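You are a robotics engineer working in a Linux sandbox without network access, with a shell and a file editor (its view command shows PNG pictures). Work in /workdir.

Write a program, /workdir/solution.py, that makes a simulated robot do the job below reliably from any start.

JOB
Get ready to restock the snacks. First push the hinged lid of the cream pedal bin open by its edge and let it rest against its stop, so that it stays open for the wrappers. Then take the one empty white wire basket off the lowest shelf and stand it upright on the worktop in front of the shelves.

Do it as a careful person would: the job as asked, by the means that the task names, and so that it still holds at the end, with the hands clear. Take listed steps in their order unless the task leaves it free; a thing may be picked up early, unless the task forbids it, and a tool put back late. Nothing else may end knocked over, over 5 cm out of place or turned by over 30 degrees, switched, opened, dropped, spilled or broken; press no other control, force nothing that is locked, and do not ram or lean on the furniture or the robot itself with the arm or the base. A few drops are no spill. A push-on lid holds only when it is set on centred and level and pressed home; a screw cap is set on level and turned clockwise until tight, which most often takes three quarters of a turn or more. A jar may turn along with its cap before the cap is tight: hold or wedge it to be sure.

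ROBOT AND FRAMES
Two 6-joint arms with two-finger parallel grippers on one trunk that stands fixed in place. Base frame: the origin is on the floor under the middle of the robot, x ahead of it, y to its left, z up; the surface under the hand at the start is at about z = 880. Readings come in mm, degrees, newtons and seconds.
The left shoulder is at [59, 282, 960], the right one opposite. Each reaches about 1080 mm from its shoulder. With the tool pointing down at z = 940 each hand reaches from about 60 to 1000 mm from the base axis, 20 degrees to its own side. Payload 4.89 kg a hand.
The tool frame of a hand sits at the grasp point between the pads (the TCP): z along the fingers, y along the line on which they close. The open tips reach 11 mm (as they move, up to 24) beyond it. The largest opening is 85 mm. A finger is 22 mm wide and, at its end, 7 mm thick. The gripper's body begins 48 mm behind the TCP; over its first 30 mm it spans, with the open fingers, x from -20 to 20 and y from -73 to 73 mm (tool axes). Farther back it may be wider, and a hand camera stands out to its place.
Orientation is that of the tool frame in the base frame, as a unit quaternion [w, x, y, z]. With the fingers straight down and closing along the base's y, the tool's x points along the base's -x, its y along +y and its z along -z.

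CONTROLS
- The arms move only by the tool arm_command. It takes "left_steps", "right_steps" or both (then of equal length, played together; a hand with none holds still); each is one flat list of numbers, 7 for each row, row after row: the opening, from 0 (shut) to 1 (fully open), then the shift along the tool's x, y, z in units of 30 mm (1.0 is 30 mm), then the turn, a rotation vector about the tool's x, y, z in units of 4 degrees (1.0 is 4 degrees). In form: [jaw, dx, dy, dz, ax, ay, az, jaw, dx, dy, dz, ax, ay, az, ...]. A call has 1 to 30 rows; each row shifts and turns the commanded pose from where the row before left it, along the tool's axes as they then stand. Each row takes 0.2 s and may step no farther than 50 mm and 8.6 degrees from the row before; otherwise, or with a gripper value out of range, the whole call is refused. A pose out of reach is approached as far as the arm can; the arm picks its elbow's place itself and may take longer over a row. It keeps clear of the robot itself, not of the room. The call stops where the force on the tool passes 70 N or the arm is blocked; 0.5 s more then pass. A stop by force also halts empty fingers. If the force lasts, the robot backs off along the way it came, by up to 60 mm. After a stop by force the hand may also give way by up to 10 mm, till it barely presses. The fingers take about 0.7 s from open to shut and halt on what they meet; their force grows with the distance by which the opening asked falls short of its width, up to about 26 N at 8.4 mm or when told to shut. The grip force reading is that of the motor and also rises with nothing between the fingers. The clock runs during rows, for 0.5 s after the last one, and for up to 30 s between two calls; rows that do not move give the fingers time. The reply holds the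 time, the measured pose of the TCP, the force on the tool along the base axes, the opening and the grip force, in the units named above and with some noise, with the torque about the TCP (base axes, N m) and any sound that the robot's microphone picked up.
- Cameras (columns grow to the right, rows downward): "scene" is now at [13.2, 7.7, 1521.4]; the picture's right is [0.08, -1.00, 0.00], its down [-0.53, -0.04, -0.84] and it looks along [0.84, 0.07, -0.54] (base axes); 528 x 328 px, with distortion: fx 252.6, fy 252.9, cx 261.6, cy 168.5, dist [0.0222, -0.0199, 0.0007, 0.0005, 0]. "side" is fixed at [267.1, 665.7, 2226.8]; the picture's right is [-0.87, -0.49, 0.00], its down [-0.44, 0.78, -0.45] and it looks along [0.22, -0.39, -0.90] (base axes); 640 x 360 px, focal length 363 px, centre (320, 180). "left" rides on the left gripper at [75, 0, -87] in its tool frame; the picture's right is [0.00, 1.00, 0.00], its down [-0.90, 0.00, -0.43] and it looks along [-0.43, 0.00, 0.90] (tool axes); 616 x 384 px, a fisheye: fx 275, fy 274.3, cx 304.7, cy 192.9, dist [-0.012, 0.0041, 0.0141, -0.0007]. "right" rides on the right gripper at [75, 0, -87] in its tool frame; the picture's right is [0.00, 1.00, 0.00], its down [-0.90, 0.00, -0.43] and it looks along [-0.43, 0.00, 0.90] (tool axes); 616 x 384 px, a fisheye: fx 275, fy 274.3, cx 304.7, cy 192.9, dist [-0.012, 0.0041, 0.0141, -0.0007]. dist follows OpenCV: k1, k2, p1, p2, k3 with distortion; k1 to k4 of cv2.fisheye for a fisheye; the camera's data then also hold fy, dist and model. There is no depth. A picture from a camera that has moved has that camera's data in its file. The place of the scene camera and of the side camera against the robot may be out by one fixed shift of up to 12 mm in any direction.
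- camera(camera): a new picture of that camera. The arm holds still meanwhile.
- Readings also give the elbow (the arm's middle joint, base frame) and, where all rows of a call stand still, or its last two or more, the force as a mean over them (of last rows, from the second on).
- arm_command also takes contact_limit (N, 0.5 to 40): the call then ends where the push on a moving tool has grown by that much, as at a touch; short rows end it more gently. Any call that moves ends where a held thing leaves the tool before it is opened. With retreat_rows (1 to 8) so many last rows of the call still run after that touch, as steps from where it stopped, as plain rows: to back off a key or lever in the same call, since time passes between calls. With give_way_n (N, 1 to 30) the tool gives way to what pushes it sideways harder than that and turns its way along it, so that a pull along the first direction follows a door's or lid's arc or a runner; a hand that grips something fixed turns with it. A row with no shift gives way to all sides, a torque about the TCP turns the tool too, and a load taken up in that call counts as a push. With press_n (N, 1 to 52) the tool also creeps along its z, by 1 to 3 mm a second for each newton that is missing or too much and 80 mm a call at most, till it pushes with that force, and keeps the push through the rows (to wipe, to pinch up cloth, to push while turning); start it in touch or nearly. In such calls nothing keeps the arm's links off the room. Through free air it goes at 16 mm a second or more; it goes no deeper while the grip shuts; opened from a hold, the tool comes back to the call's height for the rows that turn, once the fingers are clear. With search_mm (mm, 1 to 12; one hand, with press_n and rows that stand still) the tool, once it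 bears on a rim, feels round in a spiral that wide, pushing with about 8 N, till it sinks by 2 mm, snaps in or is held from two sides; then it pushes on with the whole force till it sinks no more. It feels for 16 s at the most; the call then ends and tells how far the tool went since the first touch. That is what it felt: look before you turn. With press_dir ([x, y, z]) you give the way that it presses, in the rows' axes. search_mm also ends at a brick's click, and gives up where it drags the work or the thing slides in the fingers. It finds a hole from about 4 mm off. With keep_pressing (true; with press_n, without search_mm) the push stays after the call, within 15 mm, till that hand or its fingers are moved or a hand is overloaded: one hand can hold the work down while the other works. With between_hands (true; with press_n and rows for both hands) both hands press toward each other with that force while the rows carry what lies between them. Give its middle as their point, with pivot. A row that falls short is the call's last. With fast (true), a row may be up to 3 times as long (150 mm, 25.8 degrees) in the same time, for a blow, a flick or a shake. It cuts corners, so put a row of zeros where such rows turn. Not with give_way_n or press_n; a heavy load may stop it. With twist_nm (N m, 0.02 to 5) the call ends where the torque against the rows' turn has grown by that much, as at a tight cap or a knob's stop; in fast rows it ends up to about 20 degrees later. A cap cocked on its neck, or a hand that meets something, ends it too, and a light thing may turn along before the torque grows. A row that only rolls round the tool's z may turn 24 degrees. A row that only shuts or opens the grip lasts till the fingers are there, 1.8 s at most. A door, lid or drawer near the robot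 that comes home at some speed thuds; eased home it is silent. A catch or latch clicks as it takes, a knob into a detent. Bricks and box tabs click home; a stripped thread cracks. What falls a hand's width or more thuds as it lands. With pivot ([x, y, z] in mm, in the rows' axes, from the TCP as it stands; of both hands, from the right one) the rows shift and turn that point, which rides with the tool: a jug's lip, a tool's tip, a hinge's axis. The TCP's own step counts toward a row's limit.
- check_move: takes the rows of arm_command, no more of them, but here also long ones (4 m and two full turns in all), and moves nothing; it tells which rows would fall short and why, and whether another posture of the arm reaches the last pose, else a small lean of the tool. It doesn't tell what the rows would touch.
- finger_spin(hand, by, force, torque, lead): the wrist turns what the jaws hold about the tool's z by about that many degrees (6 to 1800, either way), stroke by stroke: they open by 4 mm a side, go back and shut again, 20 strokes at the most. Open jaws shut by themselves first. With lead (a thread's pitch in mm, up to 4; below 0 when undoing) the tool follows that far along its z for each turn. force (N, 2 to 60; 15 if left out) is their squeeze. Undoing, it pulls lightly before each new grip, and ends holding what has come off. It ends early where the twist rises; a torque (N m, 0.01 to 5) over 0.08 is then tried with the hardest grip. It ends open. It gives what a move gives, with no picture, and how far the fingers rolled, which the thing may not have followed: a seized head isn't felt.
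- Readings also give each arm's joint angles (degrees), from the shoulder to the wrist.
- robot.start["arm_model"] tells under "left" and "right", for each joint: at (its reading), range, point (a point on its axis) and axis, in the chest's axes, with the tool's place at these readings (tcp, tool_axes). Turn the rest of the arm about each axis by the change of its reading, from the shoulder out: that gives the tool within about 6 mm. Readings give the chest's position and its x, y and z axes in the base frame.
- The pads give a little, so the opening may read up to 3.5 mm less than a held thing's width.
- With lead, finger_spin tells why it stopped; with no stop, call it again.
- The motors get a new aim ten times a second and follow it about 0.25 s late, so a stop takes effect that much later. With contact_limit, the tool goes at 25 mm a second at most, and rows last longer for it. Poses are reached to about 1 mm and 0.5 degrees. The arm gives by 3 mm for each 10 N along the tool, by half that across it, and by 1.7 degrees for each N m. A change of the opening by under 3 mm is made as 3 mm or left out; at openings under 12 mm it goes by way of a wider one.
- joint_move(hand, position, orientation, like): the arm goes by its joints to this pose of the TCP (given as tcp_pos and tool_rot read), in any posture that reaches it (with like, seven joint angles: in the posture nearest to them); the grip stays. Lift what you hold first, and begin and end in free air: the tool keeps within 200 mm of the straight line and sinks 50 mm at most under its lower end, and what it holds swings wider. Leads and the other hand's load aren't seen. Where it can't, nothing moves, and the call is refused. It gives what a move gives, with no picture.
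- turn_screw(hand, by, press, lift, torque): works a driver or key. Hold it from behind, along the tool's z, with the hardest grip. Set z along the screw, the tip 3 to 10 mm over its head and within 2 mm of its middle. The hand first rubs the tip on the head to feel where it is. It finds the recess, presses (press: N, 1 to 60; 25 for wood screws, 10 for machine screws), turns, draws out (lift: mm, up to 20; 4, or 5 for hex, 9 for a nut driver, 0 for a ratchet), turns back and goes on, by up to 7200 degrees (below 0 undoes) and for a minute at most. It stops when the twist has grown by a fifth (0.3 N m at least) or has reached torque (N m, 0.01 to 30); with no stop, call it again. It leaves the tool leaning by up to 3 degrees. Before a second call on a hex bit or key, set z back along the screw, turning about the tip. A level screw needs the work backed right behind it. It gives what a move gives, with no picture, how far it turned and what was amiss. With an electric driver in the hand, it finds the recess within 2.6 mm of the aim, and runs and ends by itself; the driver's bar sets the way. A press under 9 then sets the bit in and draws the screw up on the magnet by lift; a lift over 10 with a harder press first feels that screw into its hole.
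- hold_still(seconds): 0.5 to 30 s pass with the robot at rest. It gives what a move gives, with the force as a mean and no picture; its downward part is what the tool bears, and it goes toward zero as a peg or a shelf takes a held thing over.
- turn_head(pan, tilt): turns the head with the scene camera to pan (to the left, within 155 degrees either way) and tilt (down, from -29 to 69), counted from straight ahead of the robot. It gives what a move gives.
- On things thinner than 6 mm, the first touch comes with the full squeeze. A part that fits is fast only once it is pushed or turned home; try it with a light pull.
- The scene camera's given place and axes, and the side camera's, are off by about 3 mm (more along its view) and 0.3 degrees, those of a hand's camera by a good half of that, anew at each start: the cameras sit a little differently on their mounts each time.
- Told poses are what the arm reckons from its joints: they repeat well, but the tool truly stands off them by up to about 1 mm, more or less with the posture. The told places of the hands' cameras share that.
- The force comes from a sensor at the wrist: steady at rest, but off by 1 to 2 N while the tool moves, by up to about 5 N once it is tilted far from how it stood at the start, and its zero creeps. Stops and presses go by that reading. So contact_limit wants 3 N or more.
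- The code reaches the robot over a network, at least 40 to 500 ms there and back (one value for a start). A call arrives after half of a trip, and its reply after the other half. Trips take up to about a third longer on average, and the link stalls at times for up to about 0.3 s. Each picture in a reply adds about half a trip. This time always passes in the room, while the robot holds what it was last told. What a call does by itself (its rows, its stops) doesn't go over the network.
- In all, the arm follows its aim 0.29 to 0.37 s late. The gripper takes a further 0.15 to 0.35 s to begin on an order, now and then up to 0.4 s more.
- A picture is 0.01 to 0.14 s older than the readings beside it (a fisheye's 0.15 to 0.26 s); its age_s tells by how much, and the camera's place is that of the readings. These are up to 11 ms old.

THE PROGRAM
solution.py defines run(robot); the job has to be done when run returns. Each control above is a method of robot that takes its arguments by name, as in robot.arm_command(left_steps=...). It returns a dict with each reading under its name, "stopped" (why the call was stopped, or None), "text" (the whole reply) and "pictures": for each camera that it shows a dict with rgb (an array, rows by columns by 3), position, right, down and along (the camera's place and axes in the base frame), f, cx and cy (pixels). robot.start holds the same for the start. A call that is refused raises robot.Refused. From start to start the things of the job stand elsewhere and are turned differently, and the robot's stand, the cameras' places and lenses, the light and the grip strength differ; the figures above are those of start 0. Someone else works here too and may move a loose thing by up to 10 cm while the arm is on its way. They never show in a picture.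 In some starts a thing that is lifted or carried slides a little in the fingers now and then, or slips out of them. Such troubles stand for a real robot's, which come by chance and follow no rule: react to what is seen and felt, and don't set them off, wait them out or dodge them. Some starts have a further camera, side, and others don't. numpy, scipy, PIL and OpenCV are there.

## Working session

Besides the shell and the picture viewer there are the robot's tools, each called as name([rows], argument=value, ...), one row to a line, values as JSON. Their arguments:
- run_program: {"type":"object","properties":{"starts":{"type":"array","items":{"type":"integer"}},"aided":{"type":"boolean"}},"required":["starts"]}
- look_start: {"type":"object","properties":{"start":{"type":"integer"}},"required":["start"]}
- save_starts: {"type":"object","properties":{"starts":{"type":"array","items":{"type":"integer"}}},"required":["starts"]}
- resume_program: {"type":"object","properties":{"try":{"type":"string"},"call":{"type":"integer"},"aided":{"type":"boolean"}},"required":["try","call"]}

Start 0 reads:
time_s: 0.0
left_tcp_pos: [512.5, 281.9, 1229.6]
left_tool_rot: [0.0, 0.0, 1.0, 0.0]
left_wrist_force: [0.0, 0.0, 0.0]
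left_torque: [0.0, 0.0, 0.0]
left_opening: 85.1
left_grip_force: 0.2
left_joint angles: [0.5, -3.8, 0.0, 80.9, 77.1, 90.0, 0.5]
left_elbow: [31.8, 412.9, 1384.0]
right_tcp_pos: [512.5, -282.1, 1229.5]
right_tool_rot: [0.0, 0.0, 1.0, 0.0]
right_wrist_force: [0.0, 0.0, 0.0]
right_torque: [0.0, 0.0, 0.0]
right_opening: 85.1
right_grip_force: 0.1
right_joint angles: [0.5, -3.8, 0.0, 80.9, 77.1, 90.0, 0.5]
right_elbow: [32.0, -412.8, 1384.0]
chest position: [0.0, -0.1, 959.9]
chest axes: [[1.0, 0.0, 0.0], [0.0, 1.0, 0.0], [0.0, 0.0, 1.0]]
head pan, tilt: [4.5, 32.4]
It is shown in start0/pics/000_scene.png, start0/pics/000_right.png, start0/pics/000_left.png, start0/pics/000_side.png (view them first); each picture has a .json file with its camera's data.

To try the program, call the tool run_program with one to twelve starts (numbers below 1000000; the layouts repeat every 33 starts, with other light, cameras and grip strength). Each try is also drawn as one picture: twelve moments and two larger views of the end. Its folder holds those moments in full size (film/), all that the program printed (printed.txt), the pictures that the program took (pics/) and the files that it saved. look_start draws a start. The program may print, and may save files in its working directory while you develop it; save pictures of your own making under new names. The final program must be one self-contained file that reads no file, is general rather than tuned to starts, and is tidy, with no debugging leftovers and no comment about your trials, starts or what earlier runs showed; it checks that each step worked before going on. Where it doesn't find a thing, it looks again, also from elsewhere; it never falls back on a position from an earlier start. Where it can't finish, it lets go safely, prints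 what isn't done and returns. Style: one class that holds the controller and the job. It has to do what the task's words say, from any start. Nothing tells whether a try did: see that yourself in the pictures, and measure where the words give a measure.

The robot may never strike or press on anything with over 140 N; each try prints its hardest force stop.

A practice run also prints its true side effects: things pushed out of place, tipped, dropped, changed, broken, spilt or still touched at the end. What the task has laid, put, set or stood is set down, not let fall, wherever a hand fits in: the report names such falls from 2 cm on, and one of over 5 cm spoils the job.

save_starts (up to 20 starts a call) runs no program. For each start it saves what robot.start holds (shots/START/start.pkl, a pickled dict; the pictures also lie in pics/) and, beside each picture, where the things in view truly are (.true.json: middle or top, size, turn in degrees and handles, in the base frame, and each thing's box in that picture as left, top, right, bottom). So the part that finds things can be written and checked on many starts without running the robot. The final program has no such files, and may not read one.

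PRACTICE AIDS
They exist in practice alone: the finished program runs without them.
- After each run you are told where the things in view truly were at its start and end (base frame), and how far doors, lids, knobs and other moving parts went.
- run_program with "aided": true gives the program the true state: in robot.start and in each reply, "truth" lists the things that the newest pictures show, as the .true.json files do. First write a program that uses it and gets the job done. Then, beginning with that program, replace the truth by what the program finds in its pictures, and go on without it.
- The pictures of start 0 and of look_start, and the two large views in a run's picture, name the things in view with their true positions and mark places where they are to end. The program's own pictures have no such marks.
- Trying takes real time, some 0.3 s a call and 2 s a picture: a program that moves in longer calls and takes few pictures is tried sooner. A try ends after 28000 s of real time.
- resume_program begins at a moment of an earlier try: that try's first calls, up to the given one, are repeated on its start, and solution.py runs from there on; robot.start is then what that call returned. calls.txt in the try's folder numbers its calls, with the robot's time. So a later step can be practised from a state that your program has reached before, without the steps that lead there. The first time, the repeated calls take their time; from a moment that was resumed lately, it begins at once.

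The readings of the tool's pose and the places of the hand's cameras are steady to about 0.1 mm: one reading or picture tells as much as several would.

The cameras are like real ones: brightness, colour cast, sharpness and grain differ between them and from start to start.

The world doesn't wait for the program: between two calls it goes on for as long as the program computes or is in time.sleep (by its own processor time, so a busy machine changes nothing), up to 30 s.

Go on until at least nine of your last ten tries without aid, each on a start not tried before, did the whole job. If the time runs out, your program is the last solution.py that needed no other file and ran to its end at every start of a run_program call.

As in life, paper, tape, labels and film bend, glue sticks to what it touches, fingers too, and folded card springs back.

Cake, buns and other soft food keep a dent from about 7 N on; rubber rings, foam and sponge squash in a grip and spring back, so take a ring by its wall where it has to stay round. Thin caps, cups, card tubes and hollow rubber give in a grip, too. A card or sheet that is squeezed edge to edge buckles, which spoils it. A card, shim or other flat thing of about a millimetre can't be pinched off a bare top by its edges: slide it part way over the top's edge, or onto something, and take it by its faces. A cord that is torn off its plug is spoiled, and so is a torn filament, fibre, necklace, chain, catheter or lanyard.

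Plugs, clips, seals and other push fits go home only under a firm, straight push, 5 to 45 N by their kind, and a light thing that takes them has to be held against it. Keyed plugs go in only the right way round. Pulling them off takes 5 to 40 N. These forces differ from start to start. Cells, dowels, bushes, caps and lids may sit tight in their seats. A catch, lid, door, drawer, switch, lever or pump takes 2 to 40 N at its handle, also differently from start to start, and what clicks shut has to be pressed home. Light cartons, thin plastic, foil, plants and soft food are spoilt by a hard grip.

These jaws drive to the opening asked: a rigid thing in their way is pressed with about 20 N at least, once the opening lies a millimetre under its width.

```bash
cd /workdir; ls -laR . | head -50; for f in start0/pics/*.json; do echo $f; cat $f; echo; done; python3 -c "import numpy, scipy, cv2, PIL; print(numpy.__version__, scipy.__version__, cv2.__version__, PIL.__version__)"; nproc; free -g; python3 --version; pip list 2>/dev/null
```

```text
.:
total 16
drwxr-xr-x  4 agent agent 4096 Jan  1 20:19 .
drwxr-xr-x 22 root  root  4096 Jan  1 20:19 ..
drwxr-xr-x  2 agent agent 4096 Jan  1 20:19 pics
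drwxr-xr-x  3 agent agent 4096 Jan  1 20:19 start0

./pics:
total 8
drwxr-xr-x 2 agent agent 4096 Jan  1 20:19 .
drwxr-xr-x 4 agent agent 4096 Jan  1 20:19 ..

./start0:
total 12
drwxr-xr-x 3 agent agent 4096 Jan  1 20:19 .
drwxr-xr-x 4 agent agent 4096 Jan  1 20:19 ..
drwxr-xr-x 2 agent agent 4096 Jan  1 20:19 pics

./start0/pics:
total 1452
drwxr-xr-x 2 agent agent   4096 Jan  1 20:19 .
drwxr-xr-x 3 agent agent   4096 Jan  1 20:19 ..
-rw-r--r-- 1 agent agent    270 Jan  1  1970 000_left.json
-rw-r--r-- 1 agent agent 320500 Jan  1  1970 000_left.png
-rw-r--r-- 1 agent agent    270 Jan  1  1970 000_right.json
-rw-r--r-- 1 agent agent 391663 Jan  1  1970 000_right.png
-rw-r--r-- 1 agent agent    270 Jan  1  1970 000_scene.json
-rw-r--r-- 1 agent agent 309264 Jan  1  1970 000_scene.png
-rw-r--r-- 1 agent agent    197 Jan  1  1970 000_side.json
-rw-r--r-- 1 agent agent 430710 Jan  1  1970 000_side.png
start0/pics/000_left.json
{"position": [437.6, 280.9, 1317.5], "right": [0.0006, 1.0, -0.001], "down": [0.9025, -0.0001, 0.4309], "along": [0.4309, -0.0012, -0.9025], "f": 275.0, "cx": 304.7, "cy": 192.9, "fy": 274.3, "dist": [-0.012, 0.0041, 0.0141, -0.0007], "model": "fisheye", "age_s": 0.205}
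start0/pics/000_right.json
{"position": [436.9, -280.9, 1316.3], "right": [0.0001, 1.0, -0.0015], "down": [0.9025, 0.0006, 0.4307], "along": [0.4307, -0.0014, -0.9025], "f": 275.0, "cx": 304.7, "cy": 192.9, "fy": 274.3, "dist": [-0.012, 0.0041, 0.0141, -0.0007], "model": "fisheye", "age_s": 0.19}
start0/pics/000_scene.json
{"position": [13.2, 7.7, 1521.4], "right": [0.0778, -0.997, 0.0], "down": [-0.5342, -0.0417, -0.8443], "along": [0.8417, 0.0657, -0.5359], "f": 252.6, "cx": 261.6, "cy": 168.5, "fy": 252.9, "dist": [0.0222, -0.0199, 0.0007, 0.0005, 0], "model": "radial", "age_s": 0.041}
start0/pics/000_side.json
{"position": [267.1, 665.7, 2226.8], "right": [-0.8702, -0.4927, 0.0], "down": [-0.4411, 0.7791, -0.4454], "along": [0.2195, -0.3876, -0.8953], "f": 362.8, "cx": 320.0, "cy": 180.0, "age_s": 0.082}
2.3.5 1.16.1 4.12.0 12.3.0
2
               total        used        free      shared  buff/cache   available
Mem:               3           0           3           0           0           3
Swap:              0           0           0
Python 3.13.15
```

View /workdir/start0/pics/000_scene.png

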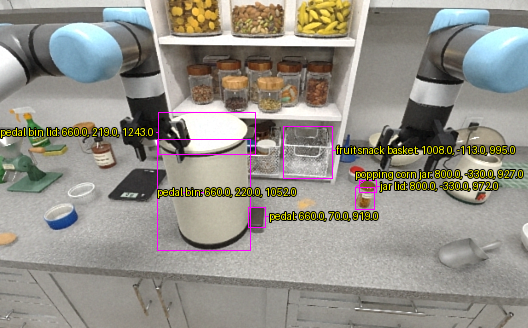

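View /workdir/start0/pics/000_side.png

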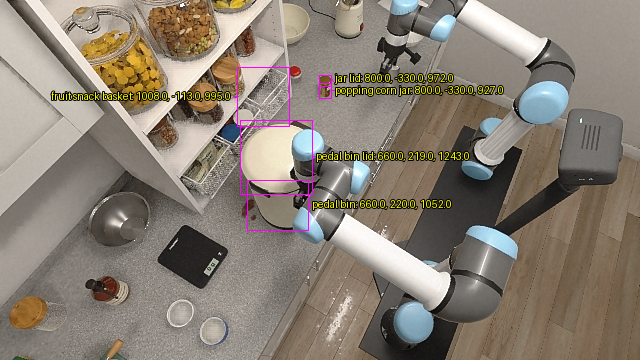

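View /workdir/start0/pics/000_left.png

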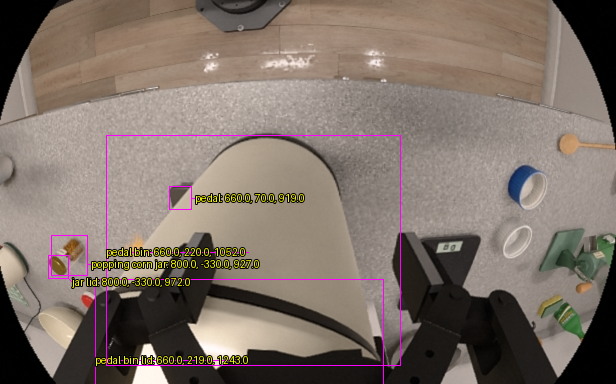

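View /workdir/start0/pics/000_right.png

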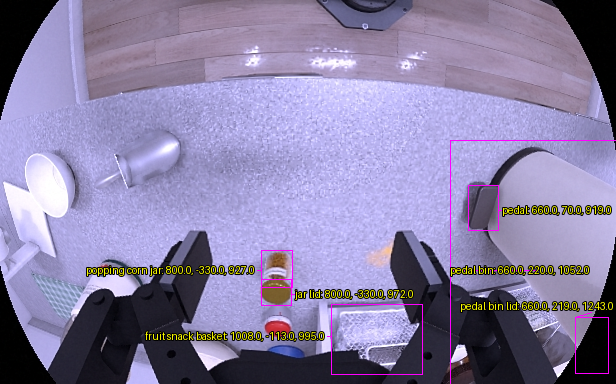

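save_starts(starts=[0,1,2,3,4,5,6,7,8,9,10,11,12,13,14,15,16,17,18,19])

```text
shots/0: start.pkl, pics/000_scene.true.json, pics/000_right.true.json, pics/000_left.true.json, pics/000_side.true.json
shots/1: start.pkl, pics/000_scene.true.json, pics/000_right.true.json, pics/000_left.true.json, pics/000_side.true.json
shots/2: start.pkl, pics/000_scene.true.json, pics/000_right.true.json, pics/000_left.true.json, pics/000_side.true.json
shots/3: start.pkl, pics/000_scene.true.json, pics/000_right.true.json, pics/000_left.true.json, pics/000_side.true.json
shots/4: start.pkl, pics/000_scene.true.json, pics/000_right.true.json, pics/000_left.true.json, pics/000_side.true.json
shots/5: start.pkl, pics/000_scene.true.json, pics/000_right.true.json, pics/000_left.true.json, pics/000_side.true.json
shots/6: start.pkl, pics/000_scene.true.json, pics/000_right.true.json, pics/000_left.true.json, pics/000_side.true.json
shots/7: start.pkl, pics/000_scene.true.json, pics/000_right.true.json, pics/000_left.true.json, pics/000_side.true.json
shots/8: start.pkl, pics/000_scene.true.json, pics/000_right.true.json, pics/000_left.true.json, pics/000_side.true.json
shots/9: start.pkl, pics/000_scene.true.json, pics/000_right.true.json, pics/000_left.true.json, pics/000_side.true.json
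shots/10: start.pkl, pics/000_scene.true.json, pics/000_right.true.json, pics/000_left.true.json, pics/000_side.true.json
shots/11: start.pkl, pics/000_scene.true.json, pics/000_right.true.json, pics/000_left.true.json, pics/000_side.true.json
shots/12: start.pkl, pics/000_scene.true.json, pics/000_right.true.json, pics/000_left.true.json, pics/000_side.true.json
shots/13: start.pkl, pics/000_scene.true.json, pics/000_right.true.json, pics/000_left.true.json, pics/000_side.true.json
shots/14: start.pkl, pics/000_scene.true.json, pics/000_right.true.json, pics/000_left.true.json, pics/000_side.true.json
shots/15: start.pkl, pics/000_scene.true.json, pics/000_right.true.json, pics/000_left.true.json, pics/000_side.true.json
shots/16: start.pkl, pics/000_scene.true.json, pics/000_right.true.json, pics/000_left.true.json, pics/000_side.true.json
shots/17: start.pkl, pics/000_scene.true.json, pics/000_right.true.json, pics/000_left.true.json, pics/000_side.true.json
shots/18: start.pkl, pics/000_scene.true.json, pics/000_right.true.json, pics/000_left.true.json, pics/000_side.true.json
shots/19: start.pkl, pics/000_scene.true.json, pics/000_right.true.json, pics/000_left.true.json, pics/000_side.true.json
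```

```bash
cd /workdir; ls -R shots/0; cat shots/0/pics/*.true.json; python3 -c "
import pickle
s=pickle.load(open('shots/0/start.pkl','rb'))
for k,v in s.items():
    if k=='pictures':
        for c,p in v.items(): print(c,{kk:(vv if kk!='rgb' else vv.shape) for kk,vv in p.items()})
    else: print(k,repr(v))
"
```

```text
shots/0:
pics
start.pkl

shots/0/pics:
000_left.json
000_left.png
000_left.true.json
000_right.json
000_right.png
000_right.true.json
000_scene.json
000_scene.png
000_scene.true.json
000_side.json
000_side.png
000_side.true.json
{"time_s": 0.0, "things": [{"name": "pedal bin lid", "centre": [660.0, 219.0, 1243.0], "handles": [[660.0, 83.0, 1231.0]], "moves": "turns", "axis": [-1.0, 0.0, 0.0], "pivot": [660.0, 345.0, 1229.0], "now": -0.0, "shut_open": [0.0, 94.0], "box": [95, 279, 383, 437]}, {"name": "fruit snack basket", "centre": [1008.0, -113.0, 995.0], "size": [188.0, 190.0, 150.0], "yaw": -93.0, "tilt": 0, "foot_top_z": [920.0, 1070.0], "handles": [[916.0, -108.0, 1068.0], [1100.0, -118.0, 1068.0]]}, {"name": "pedal bin", "centre": [660.0, 220.0, 1052.0], "size": [250.0, 250.0, 345.0], "yaw": 0.0, "tilt": 0, "foot_top_z": [880.0, 1225.0], "box": [106, 135, 400, 365]}, {"name": "jar lid", "centre": [800.0, -330.0, 972.0], "size": [55.0, 54.0, 13.0], "yaw": -80.0, "tilt": 0, "foot_top_z": [965.0, 978.0], "box": [48, 255, 68, 278]}, {"name": "pedal", "centre": [660.0, 70.0, 919.0], "handles": [[660.0, 67.0, 924.0]], "moves": "turns", "axis": [1.0, 0.0, 0.0], "pivot": [660.0, 315.0, 916.0], "now": -0.0, "shut_open": [0.0, 6.0], "box": [169, 186, 191, 209]}, {"name": "popping corn jar", "centre": [800.0, -330.0, 927.0], "size": [54.0, 54.0, 95.0], "yaw": -80.0, "tilt": 0, "foot_top_z": [880.0, 975.0], "box": [51, 235, 87, 275]}]}{"time_s": 0.0, "things":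 [{"name": "pedal bin lid", "centre": [660.0, 219.0, 1243.0], "handles": [[660.0, 83.0, 1231.0]], "moves": "turns", "axis": [-1.0, 0.0, 0.0], "pivot": [660.0, 345.0, 1229.0], "now": -0.0, "shut_open": [0.0, 94.0], "box": [575, 317, 608, 373]}, {"name": "fruit snack basket", "centre": [1008.0, -113.0, 995.0], "size": [188.0, 190.0, 150.0], "yaw": -93.0, "tilt": 0, "foot_top_z": [920.0, 1070.0], "handles": [[916.0, -108.0, 1068.0], [1100.0, -118.0, 1068.0]], "box": [331, 304, 422, 374]}, {"name": "pedal bin", "centre": [660.0, 220.0, 1052.0], "size": [250.0, 250.0, 345.0], "yaw": 0.0, "tilt": 0, "foot_top_z": [880.0, 1225.0], "box": [450, 140, 622, 406]}, {"name": "jar lid", "centre": [800.0, -330.0, 972.0], "size": [55.0, 54.0, 13.0], "yaw": -80.0, "tilt": 0, "foot_top_z": [965.0, 978.0], "box": [261, 279, 291, 305]}, {"name": "pedal", "centre": [660.0, 70.0, 919.0], "handles": [[660.0, 67.0, 924.0]], "moves": "turns", "axis": [1.0, 0.0, 0.0], "pivot": [660.0, 315.0, 916.0], "now": -0.0, "shut_open": [0.0, 6.0], "box": [468, 185, 498, 230]}, {"name": "popping corn jar", "centre": [800.0, -330.0, 927.0], "size": [54.0, 54.0, 95.0], "yaw": -80.0, "tilt": 0, "foot_top_z": [880.0, 975.0], "box": [261, 250, 292, 287]}]}{"time_s": 0.0, "things": [{"name": "pedal bin lid", "centre": [660.0, 219.0, 1243.0], "handles": [[660.0, 83.0, 1231.0]], "moves": "turns", "axis": [-1.0, 0.0, 0.0], "pivot": [660.0, 345.0, 1229.0], "now": -0.0, "shut_open": [0.0, 94.0], "box": [158, 112, 255, 154]}, {"name": "fruit snack basket", "centre": [1008.0, -113.0, 995.0], "size": [188.0, 190.0, 150.0], "yaw": -93.0, "tilt": 0, "foot_top_z": [920.0, 1070.0], "handles": [[916.0, -108.0, 1068.0], [1100.0, -118.0, 1068.0]], "box": [283, 126, 332, 178]}, {"name": "pedal bin", "centre": [660.0, 220.0, 1052.0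], "size": [250.0, 250.0, 345.0], "yaw": 0.0, "tilt": 0, "foot_top_z": [880.0, 1225.0], "box": [157, 139, 250, 250]}, {"name": "jar lid", "centre": [800.0, -330.0, 972.0], "size": [55.0, 54.0, 13.0], "yaw": -80.0, "tilt": 0, "foot_top_z": [965.0, 978.0], "box": [359, 180, 376, 192]}, {"name": "pedal", "centre": [660.0, 70.0, 919.0], "handles": [[660.0, 67.0, 924.0]], "moves": "turns", "axis": [1.0, 0.0, 0.0], "pivot": [660.0, 315.0, 916.0], "now": -0.0, "shut_open": [0.0, 6.0], "box": [248, 207, 265, 227]}, {"name": "popping corn jar", "centre": [800.0, -330.0, 927.0], "size": [54.0, 54.0, 95.0], "yaw": -80.0, "tilt": 0, "foot_top_z": [880.0, 975.0], "box": [355, 187, 374, 209]}]}{"time_s": 0.0, "things": [{"name": "pedal bin lid", "centre": [660.0, 219.0, 1243.0], "handles": [[660.0, 83.0, 1231.0]], "moves": "turns", "axis": [-1.0, 0.0, 0.0], "pivot": [660.0, 345.0, 1229.0], "now": -0.0, "shut_open": [0.0, 94.0], "box": [240, 120, 312, 194]}, {"name": "fruit snack basket", "centre": [1008.0, -113.0, 995.0], "size": [188.0, 190.0, 150.0], "yaw": -93.0, "tilt": 0, "foot_top_z": [920.0, 1070.0], "handles": [[916.0, -108.0, 1068.0], [1100.0, -118.0, 1068.0]], "box": [237, 67, 289, 126]}, {"name": "pedal bin", "centre": [660.0, 220.0, 1052.0], "size": [250.0, 250.0, 345.0], "yaw": 0.0, "tilt": 0, "foot_top_z": [880.0, 1225.0], "box": [247, 180, 308, 230]}, {"name": "jar lid", "centre": [800.0, -330.0, 972.0], "size": [55.0, 54.0, 13.0], "yaw": -80.0, "tilt": 0, "foot_top_z": [965.0, 978.0], "box": [319, 75, 331, 86]}, {"name": "pedal", "centre": [660.0, 70.0, 919.0], "handles": [[660.0, 67.0, 924.0]], "moves": "turns", "axis": [1.0, 0.0, 0.0], "pivot": [660.0, 315.0, 916.0], "now": -0.0, "shut_open": [0.0, 6.0]}, {"name": "popping corn jar", "centre": [800.0, -330.0, 927.0],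 "size": [54.0, 54.0, 95.0], "yaw": -80.0, "tilt": 0, "foot_top_z": [880.0, 975.0], "box": [319, 83, 331, 98]}]}stopped None
text 'time_s: 0.0\nleft_tcp_pos: [512.5, 281.9, 1229.6]\nleft_tool_rot: [0.0, 0.0, 1.0, 0.0]\nleft_wrist_force: [0.0, 0.0, 0.0]\nleft_torque: [0.0, 0.0, 0.0]\nleft_opening: 85.1\nleft_grip_force: 0.2\nleft_joint angles: [0.5, -3.8, 0.0, 80.9, 77.1, 90.0, 0.5]\nleft_elbow: [31.8, 412.9, 1384.0]\nright_tcp_pos: [512.5, -282.1, 1229.5]\nright_tool_rot: [0.0, 0.0, 1.0, 0.0]\nright_wrist_force: [0.0, 0.0, 0.0]\nright_torque: [0.0, 0.0, 0.0]\nright_opening: 85.1\nright_grip_force: 0.1\nright_joint angles: [0.5, -3.8, 0.0, 80.9, 77.1, 90.0, 0.5]\nright_elbow: [32.0, -412.8, 1384.0]\nchest position: [0.0, -0.1, 959.9]\nchest axes: [[1.0, 0.0, 0.0], [0.0, 1.0, 0.0], [0.0, 0.0, 1.0]]\nhead pan, tilt: [4.5, 32.4]'
time_s 0.0
left_tcp_pos [512.5, 281.9, 1229.6]
left_tool_rot [0.0, 0.0, 1.0, 0.0]
left_wrist_force [0.0, 0.0, 0.0]
left_torque [0.0, 0.0, 0.0]
left_opening 85.1
left_grip_force 0.2
left_joint angles [0.5, -3.8, 0.0, 80.9, 77.1, 90.0, 0.5]
left_elbow [31.8, 412.9, 1384.0]
right_tcp_pos [512.5, -282.1, 1229.5]
right_tool_rot [0.0, 0.0, 1.0, 0.0]
right_wrist_force [0.0, 0.0, 0.0]
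right_torque [0.0, 0.0, 0.0]
right_opening 85.1
right_grip_force 0.1
right_joint angles [0.5, -3.8, 0.0, 80.9, 77.1, 90.0, 0.5]
right_elbow [32.0, -412.8, 1384.0]
chest position [0.0, -0.1, 959.9]
chest axes [[1.0, 0.0, 0.0], [0.0, 1.0, 0.0], [0.0, 0.0, 1.0]]
head pan, tilt [4.5, 32.4]
scene {'position': array([  13.2,    7.7, 1521.4]), 'right': array([ 0.0778, -0.997 ,  0.    ]), 'down': array([-0.5342, -0.0417, -0.8443]), 'along': array([ 0.8417,  0.0657, -0.5359]), 'f': 252.6, 'cx': 261.6, 'cy': 168.5, 'fy': 252.9, 'dist': array([ 0.0222, -0.0199,  0.0007,  0.0005,  0.    ]), 'model': 'radial', 'age_s': 0.041, 'rgb': (328, 528, 3)}
right {'position': array([ 436.9, -280.9, 1316.3]), 'right': array([ 1.0e-04,  1.0e+00, -1.5e-03]), 'down': array([9.025e-01, 6.000e-04, 4.307e-01]), 'along': array([ 0.4307, -0.0014, -0.9025]), 'f': 275.0, 'cx': 304.7, 'cy': 192.9, 'fy': 274.3, 'dist': array([-0.012 ,  0.0041,  0.0141, -0.0007]), 'model': 'fisheye', 'age_s': 0.19, 'rgb': (384, 616, 3)}
left {'position': array([ 437.6,  280.9, 1317.5]), 'right': array([ 6.e-04,  1.e+00, -1.e-03]), 'down': array([ 9.025e-01, -1.000e-04,  4.309e-01]), 'along': array([ 0.4309, -0.0012, -0.9025]), 'f': 275.0, 'cx': 304.7, 'cy': 192.9, 'fy': 274.3, 'dist': array([-0.012 ,  0.0041,  0.0141, -0.0007]), 'model': 'fisheye', 'age_s': 0.205, 'rgb': (384, 616, 3)}
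side {'position': array([ 267.1,  665.7, 2226.8]), 'right': array([-0.8702, -0.4927,  0.    ]), 'down': array([-0.4411,  0.7791, -0.4454]), 'along': array([ 0.2195, -0.3876, -0.8953]), 'f': 362.8, 'cx': 320.0, 'cy': 180.0, 'age_s': 0.082, 'rgb': (360, 640, 3)}
arm_model {'left': {'at': [0.52, -3.83, 0.0, 80.92, 77.11, 89.99, 0.5], 'range': [[-170.0, 170.0], [-95.0, 112.0], [0.0, 0.0], [2.0, 164.0], [-66.0, 273.0], [-170.0, 170.0], [-175.0, 175.0]], 'point': [[60.0, 420.0, 0.0], [58.8, 282.0, 0.0], [58.8, 282.0, 0.0], [31.6, 413.3, 424.1], [413.7, 409.8, 511.6], [412.5, 282.8, 511.6], [512.5, 281.9, 411.6]], 'axis': [[0.0, 0.0, -1.0], [0.009, 1.0, 0.0], [0.0, 0.0, 0.0], [0.009, 1.0, 0.0], [-0.009, -1.0, 0.0], [1.0, -0.009, 0.0003], [-0.0003, 0.0002, 1.0]], 'slides': [False, False, False, False, False, False, False], 'tcp': [512.6, 281.9, 269.6], 'tool_axes': [[-1.0, 0.0002, -0.0003], [0.0002, 1.0, -0.0002], [0.0003, -0.0002, -1.0]]}, 'right': {'at': [0.53, -3.83, 0.0, 80.94, 77.1, 90.05, 0.5], 'range': [[-170.0, 170.0], [-95.0, 112.0], [0.0, 0.0], [2.0, 164.0], [-66.0, 273.0], [-170.0, 170.0], [-175.0, 175.0]], 'point': [[60.0, -420.0, 0.0], [58.7, -282.0, 0.0], [58.7, -282.0, 0.0], [31.5, -413.3, 424.0], [413.6, -409.7, 511.5], [412.5, -282.7, 511.5], [512.4, -281.9, 411.5]], 'axis': [[0.0, 0.0, 1.0], [-0.0092, 1.0, 0.0], [0.0, 0.0, 0.0], [-0.0092, 1.0, 0.0], [0.0092, -1.0, 0.0], [-1.0, -0.0092, 0.0001], [-0.0001, -0.0008, -1.0]], 'slides': [False, False, False, False, False, False, False], 'tcp': [512.4, -282.0, 269.5], 'tool_axes': [[-1.0, -0.0005, 0.0001], [-0.0005, 1.0, -0.0008], [-0.0001, -0.0008, -1.0]]}}
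```

save_starts(starts=[20,21,22,23,24,25,26,27,28,29,30,31,32])

```text
shots/20: start.pkl, pics/000_scene.true.json, pics/000_right.true.json, pics/000_left.true.json, pics/000_side.true.json
shots/21: start.pkl, pics/000_scene.true.json, pics/000_right.true.json, pics/000_left.true.json, pics/000_side.true.json
shots/22: start.pkl, pics/000_scene.true.json, pics/000_right.true.json, pics/000_left.true.json, pics/000_side.true.json
shots/23: start.pkl, pics/000_scene.true.json, pics/000_right.true.json, pics/000_left.true.json, pics/000_side.true.json
shots/24: start.pkl, pics/000_scene.true.json, pics/000_right.true.json, pics/000_left.true.json, pics/000_side.true.json
shots/25: start.pkl, pics/000_scene.true.json, pics/000_right.true.json, pics/000_left.true.json, pics/000_side.true.json
shots/26: start.pkl, pics/000_scene.true.json, pics/000_right.true.json, pics/000_left.true.json, pics/000_side.true.json
shots/27: start.pkl, pics/000_scene.true.json, pics/000_right.true.json, pics/000_left.true.json, pics/000_side.true.json
shots/28: start.pkl, pics/000_scene.true.json, pics/000_right.true.json, pics/000_left.true.json, pics/000_side.true.json
shots/29: start.pkl, pics/000_scene.true.json, pics/000_right.true.json, pics/000_left.true.json, pics/000_side.true.json
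shots/30: start.pkl, pics/000_scene.true.json, pics/000_right.true.json, pics/000_left.true.json, pics/000_side.true.json
shots/31: start.pkl, pics/000_scene.true.json, pics/000_right.true.json, pics/000_left.true.json, pics/000_side.true.json
shots/32: start.pkl, pics/000_scene.true.json, pics/000_right.true.json, pics/000_left.true.json, pics/000_side.true.json
```

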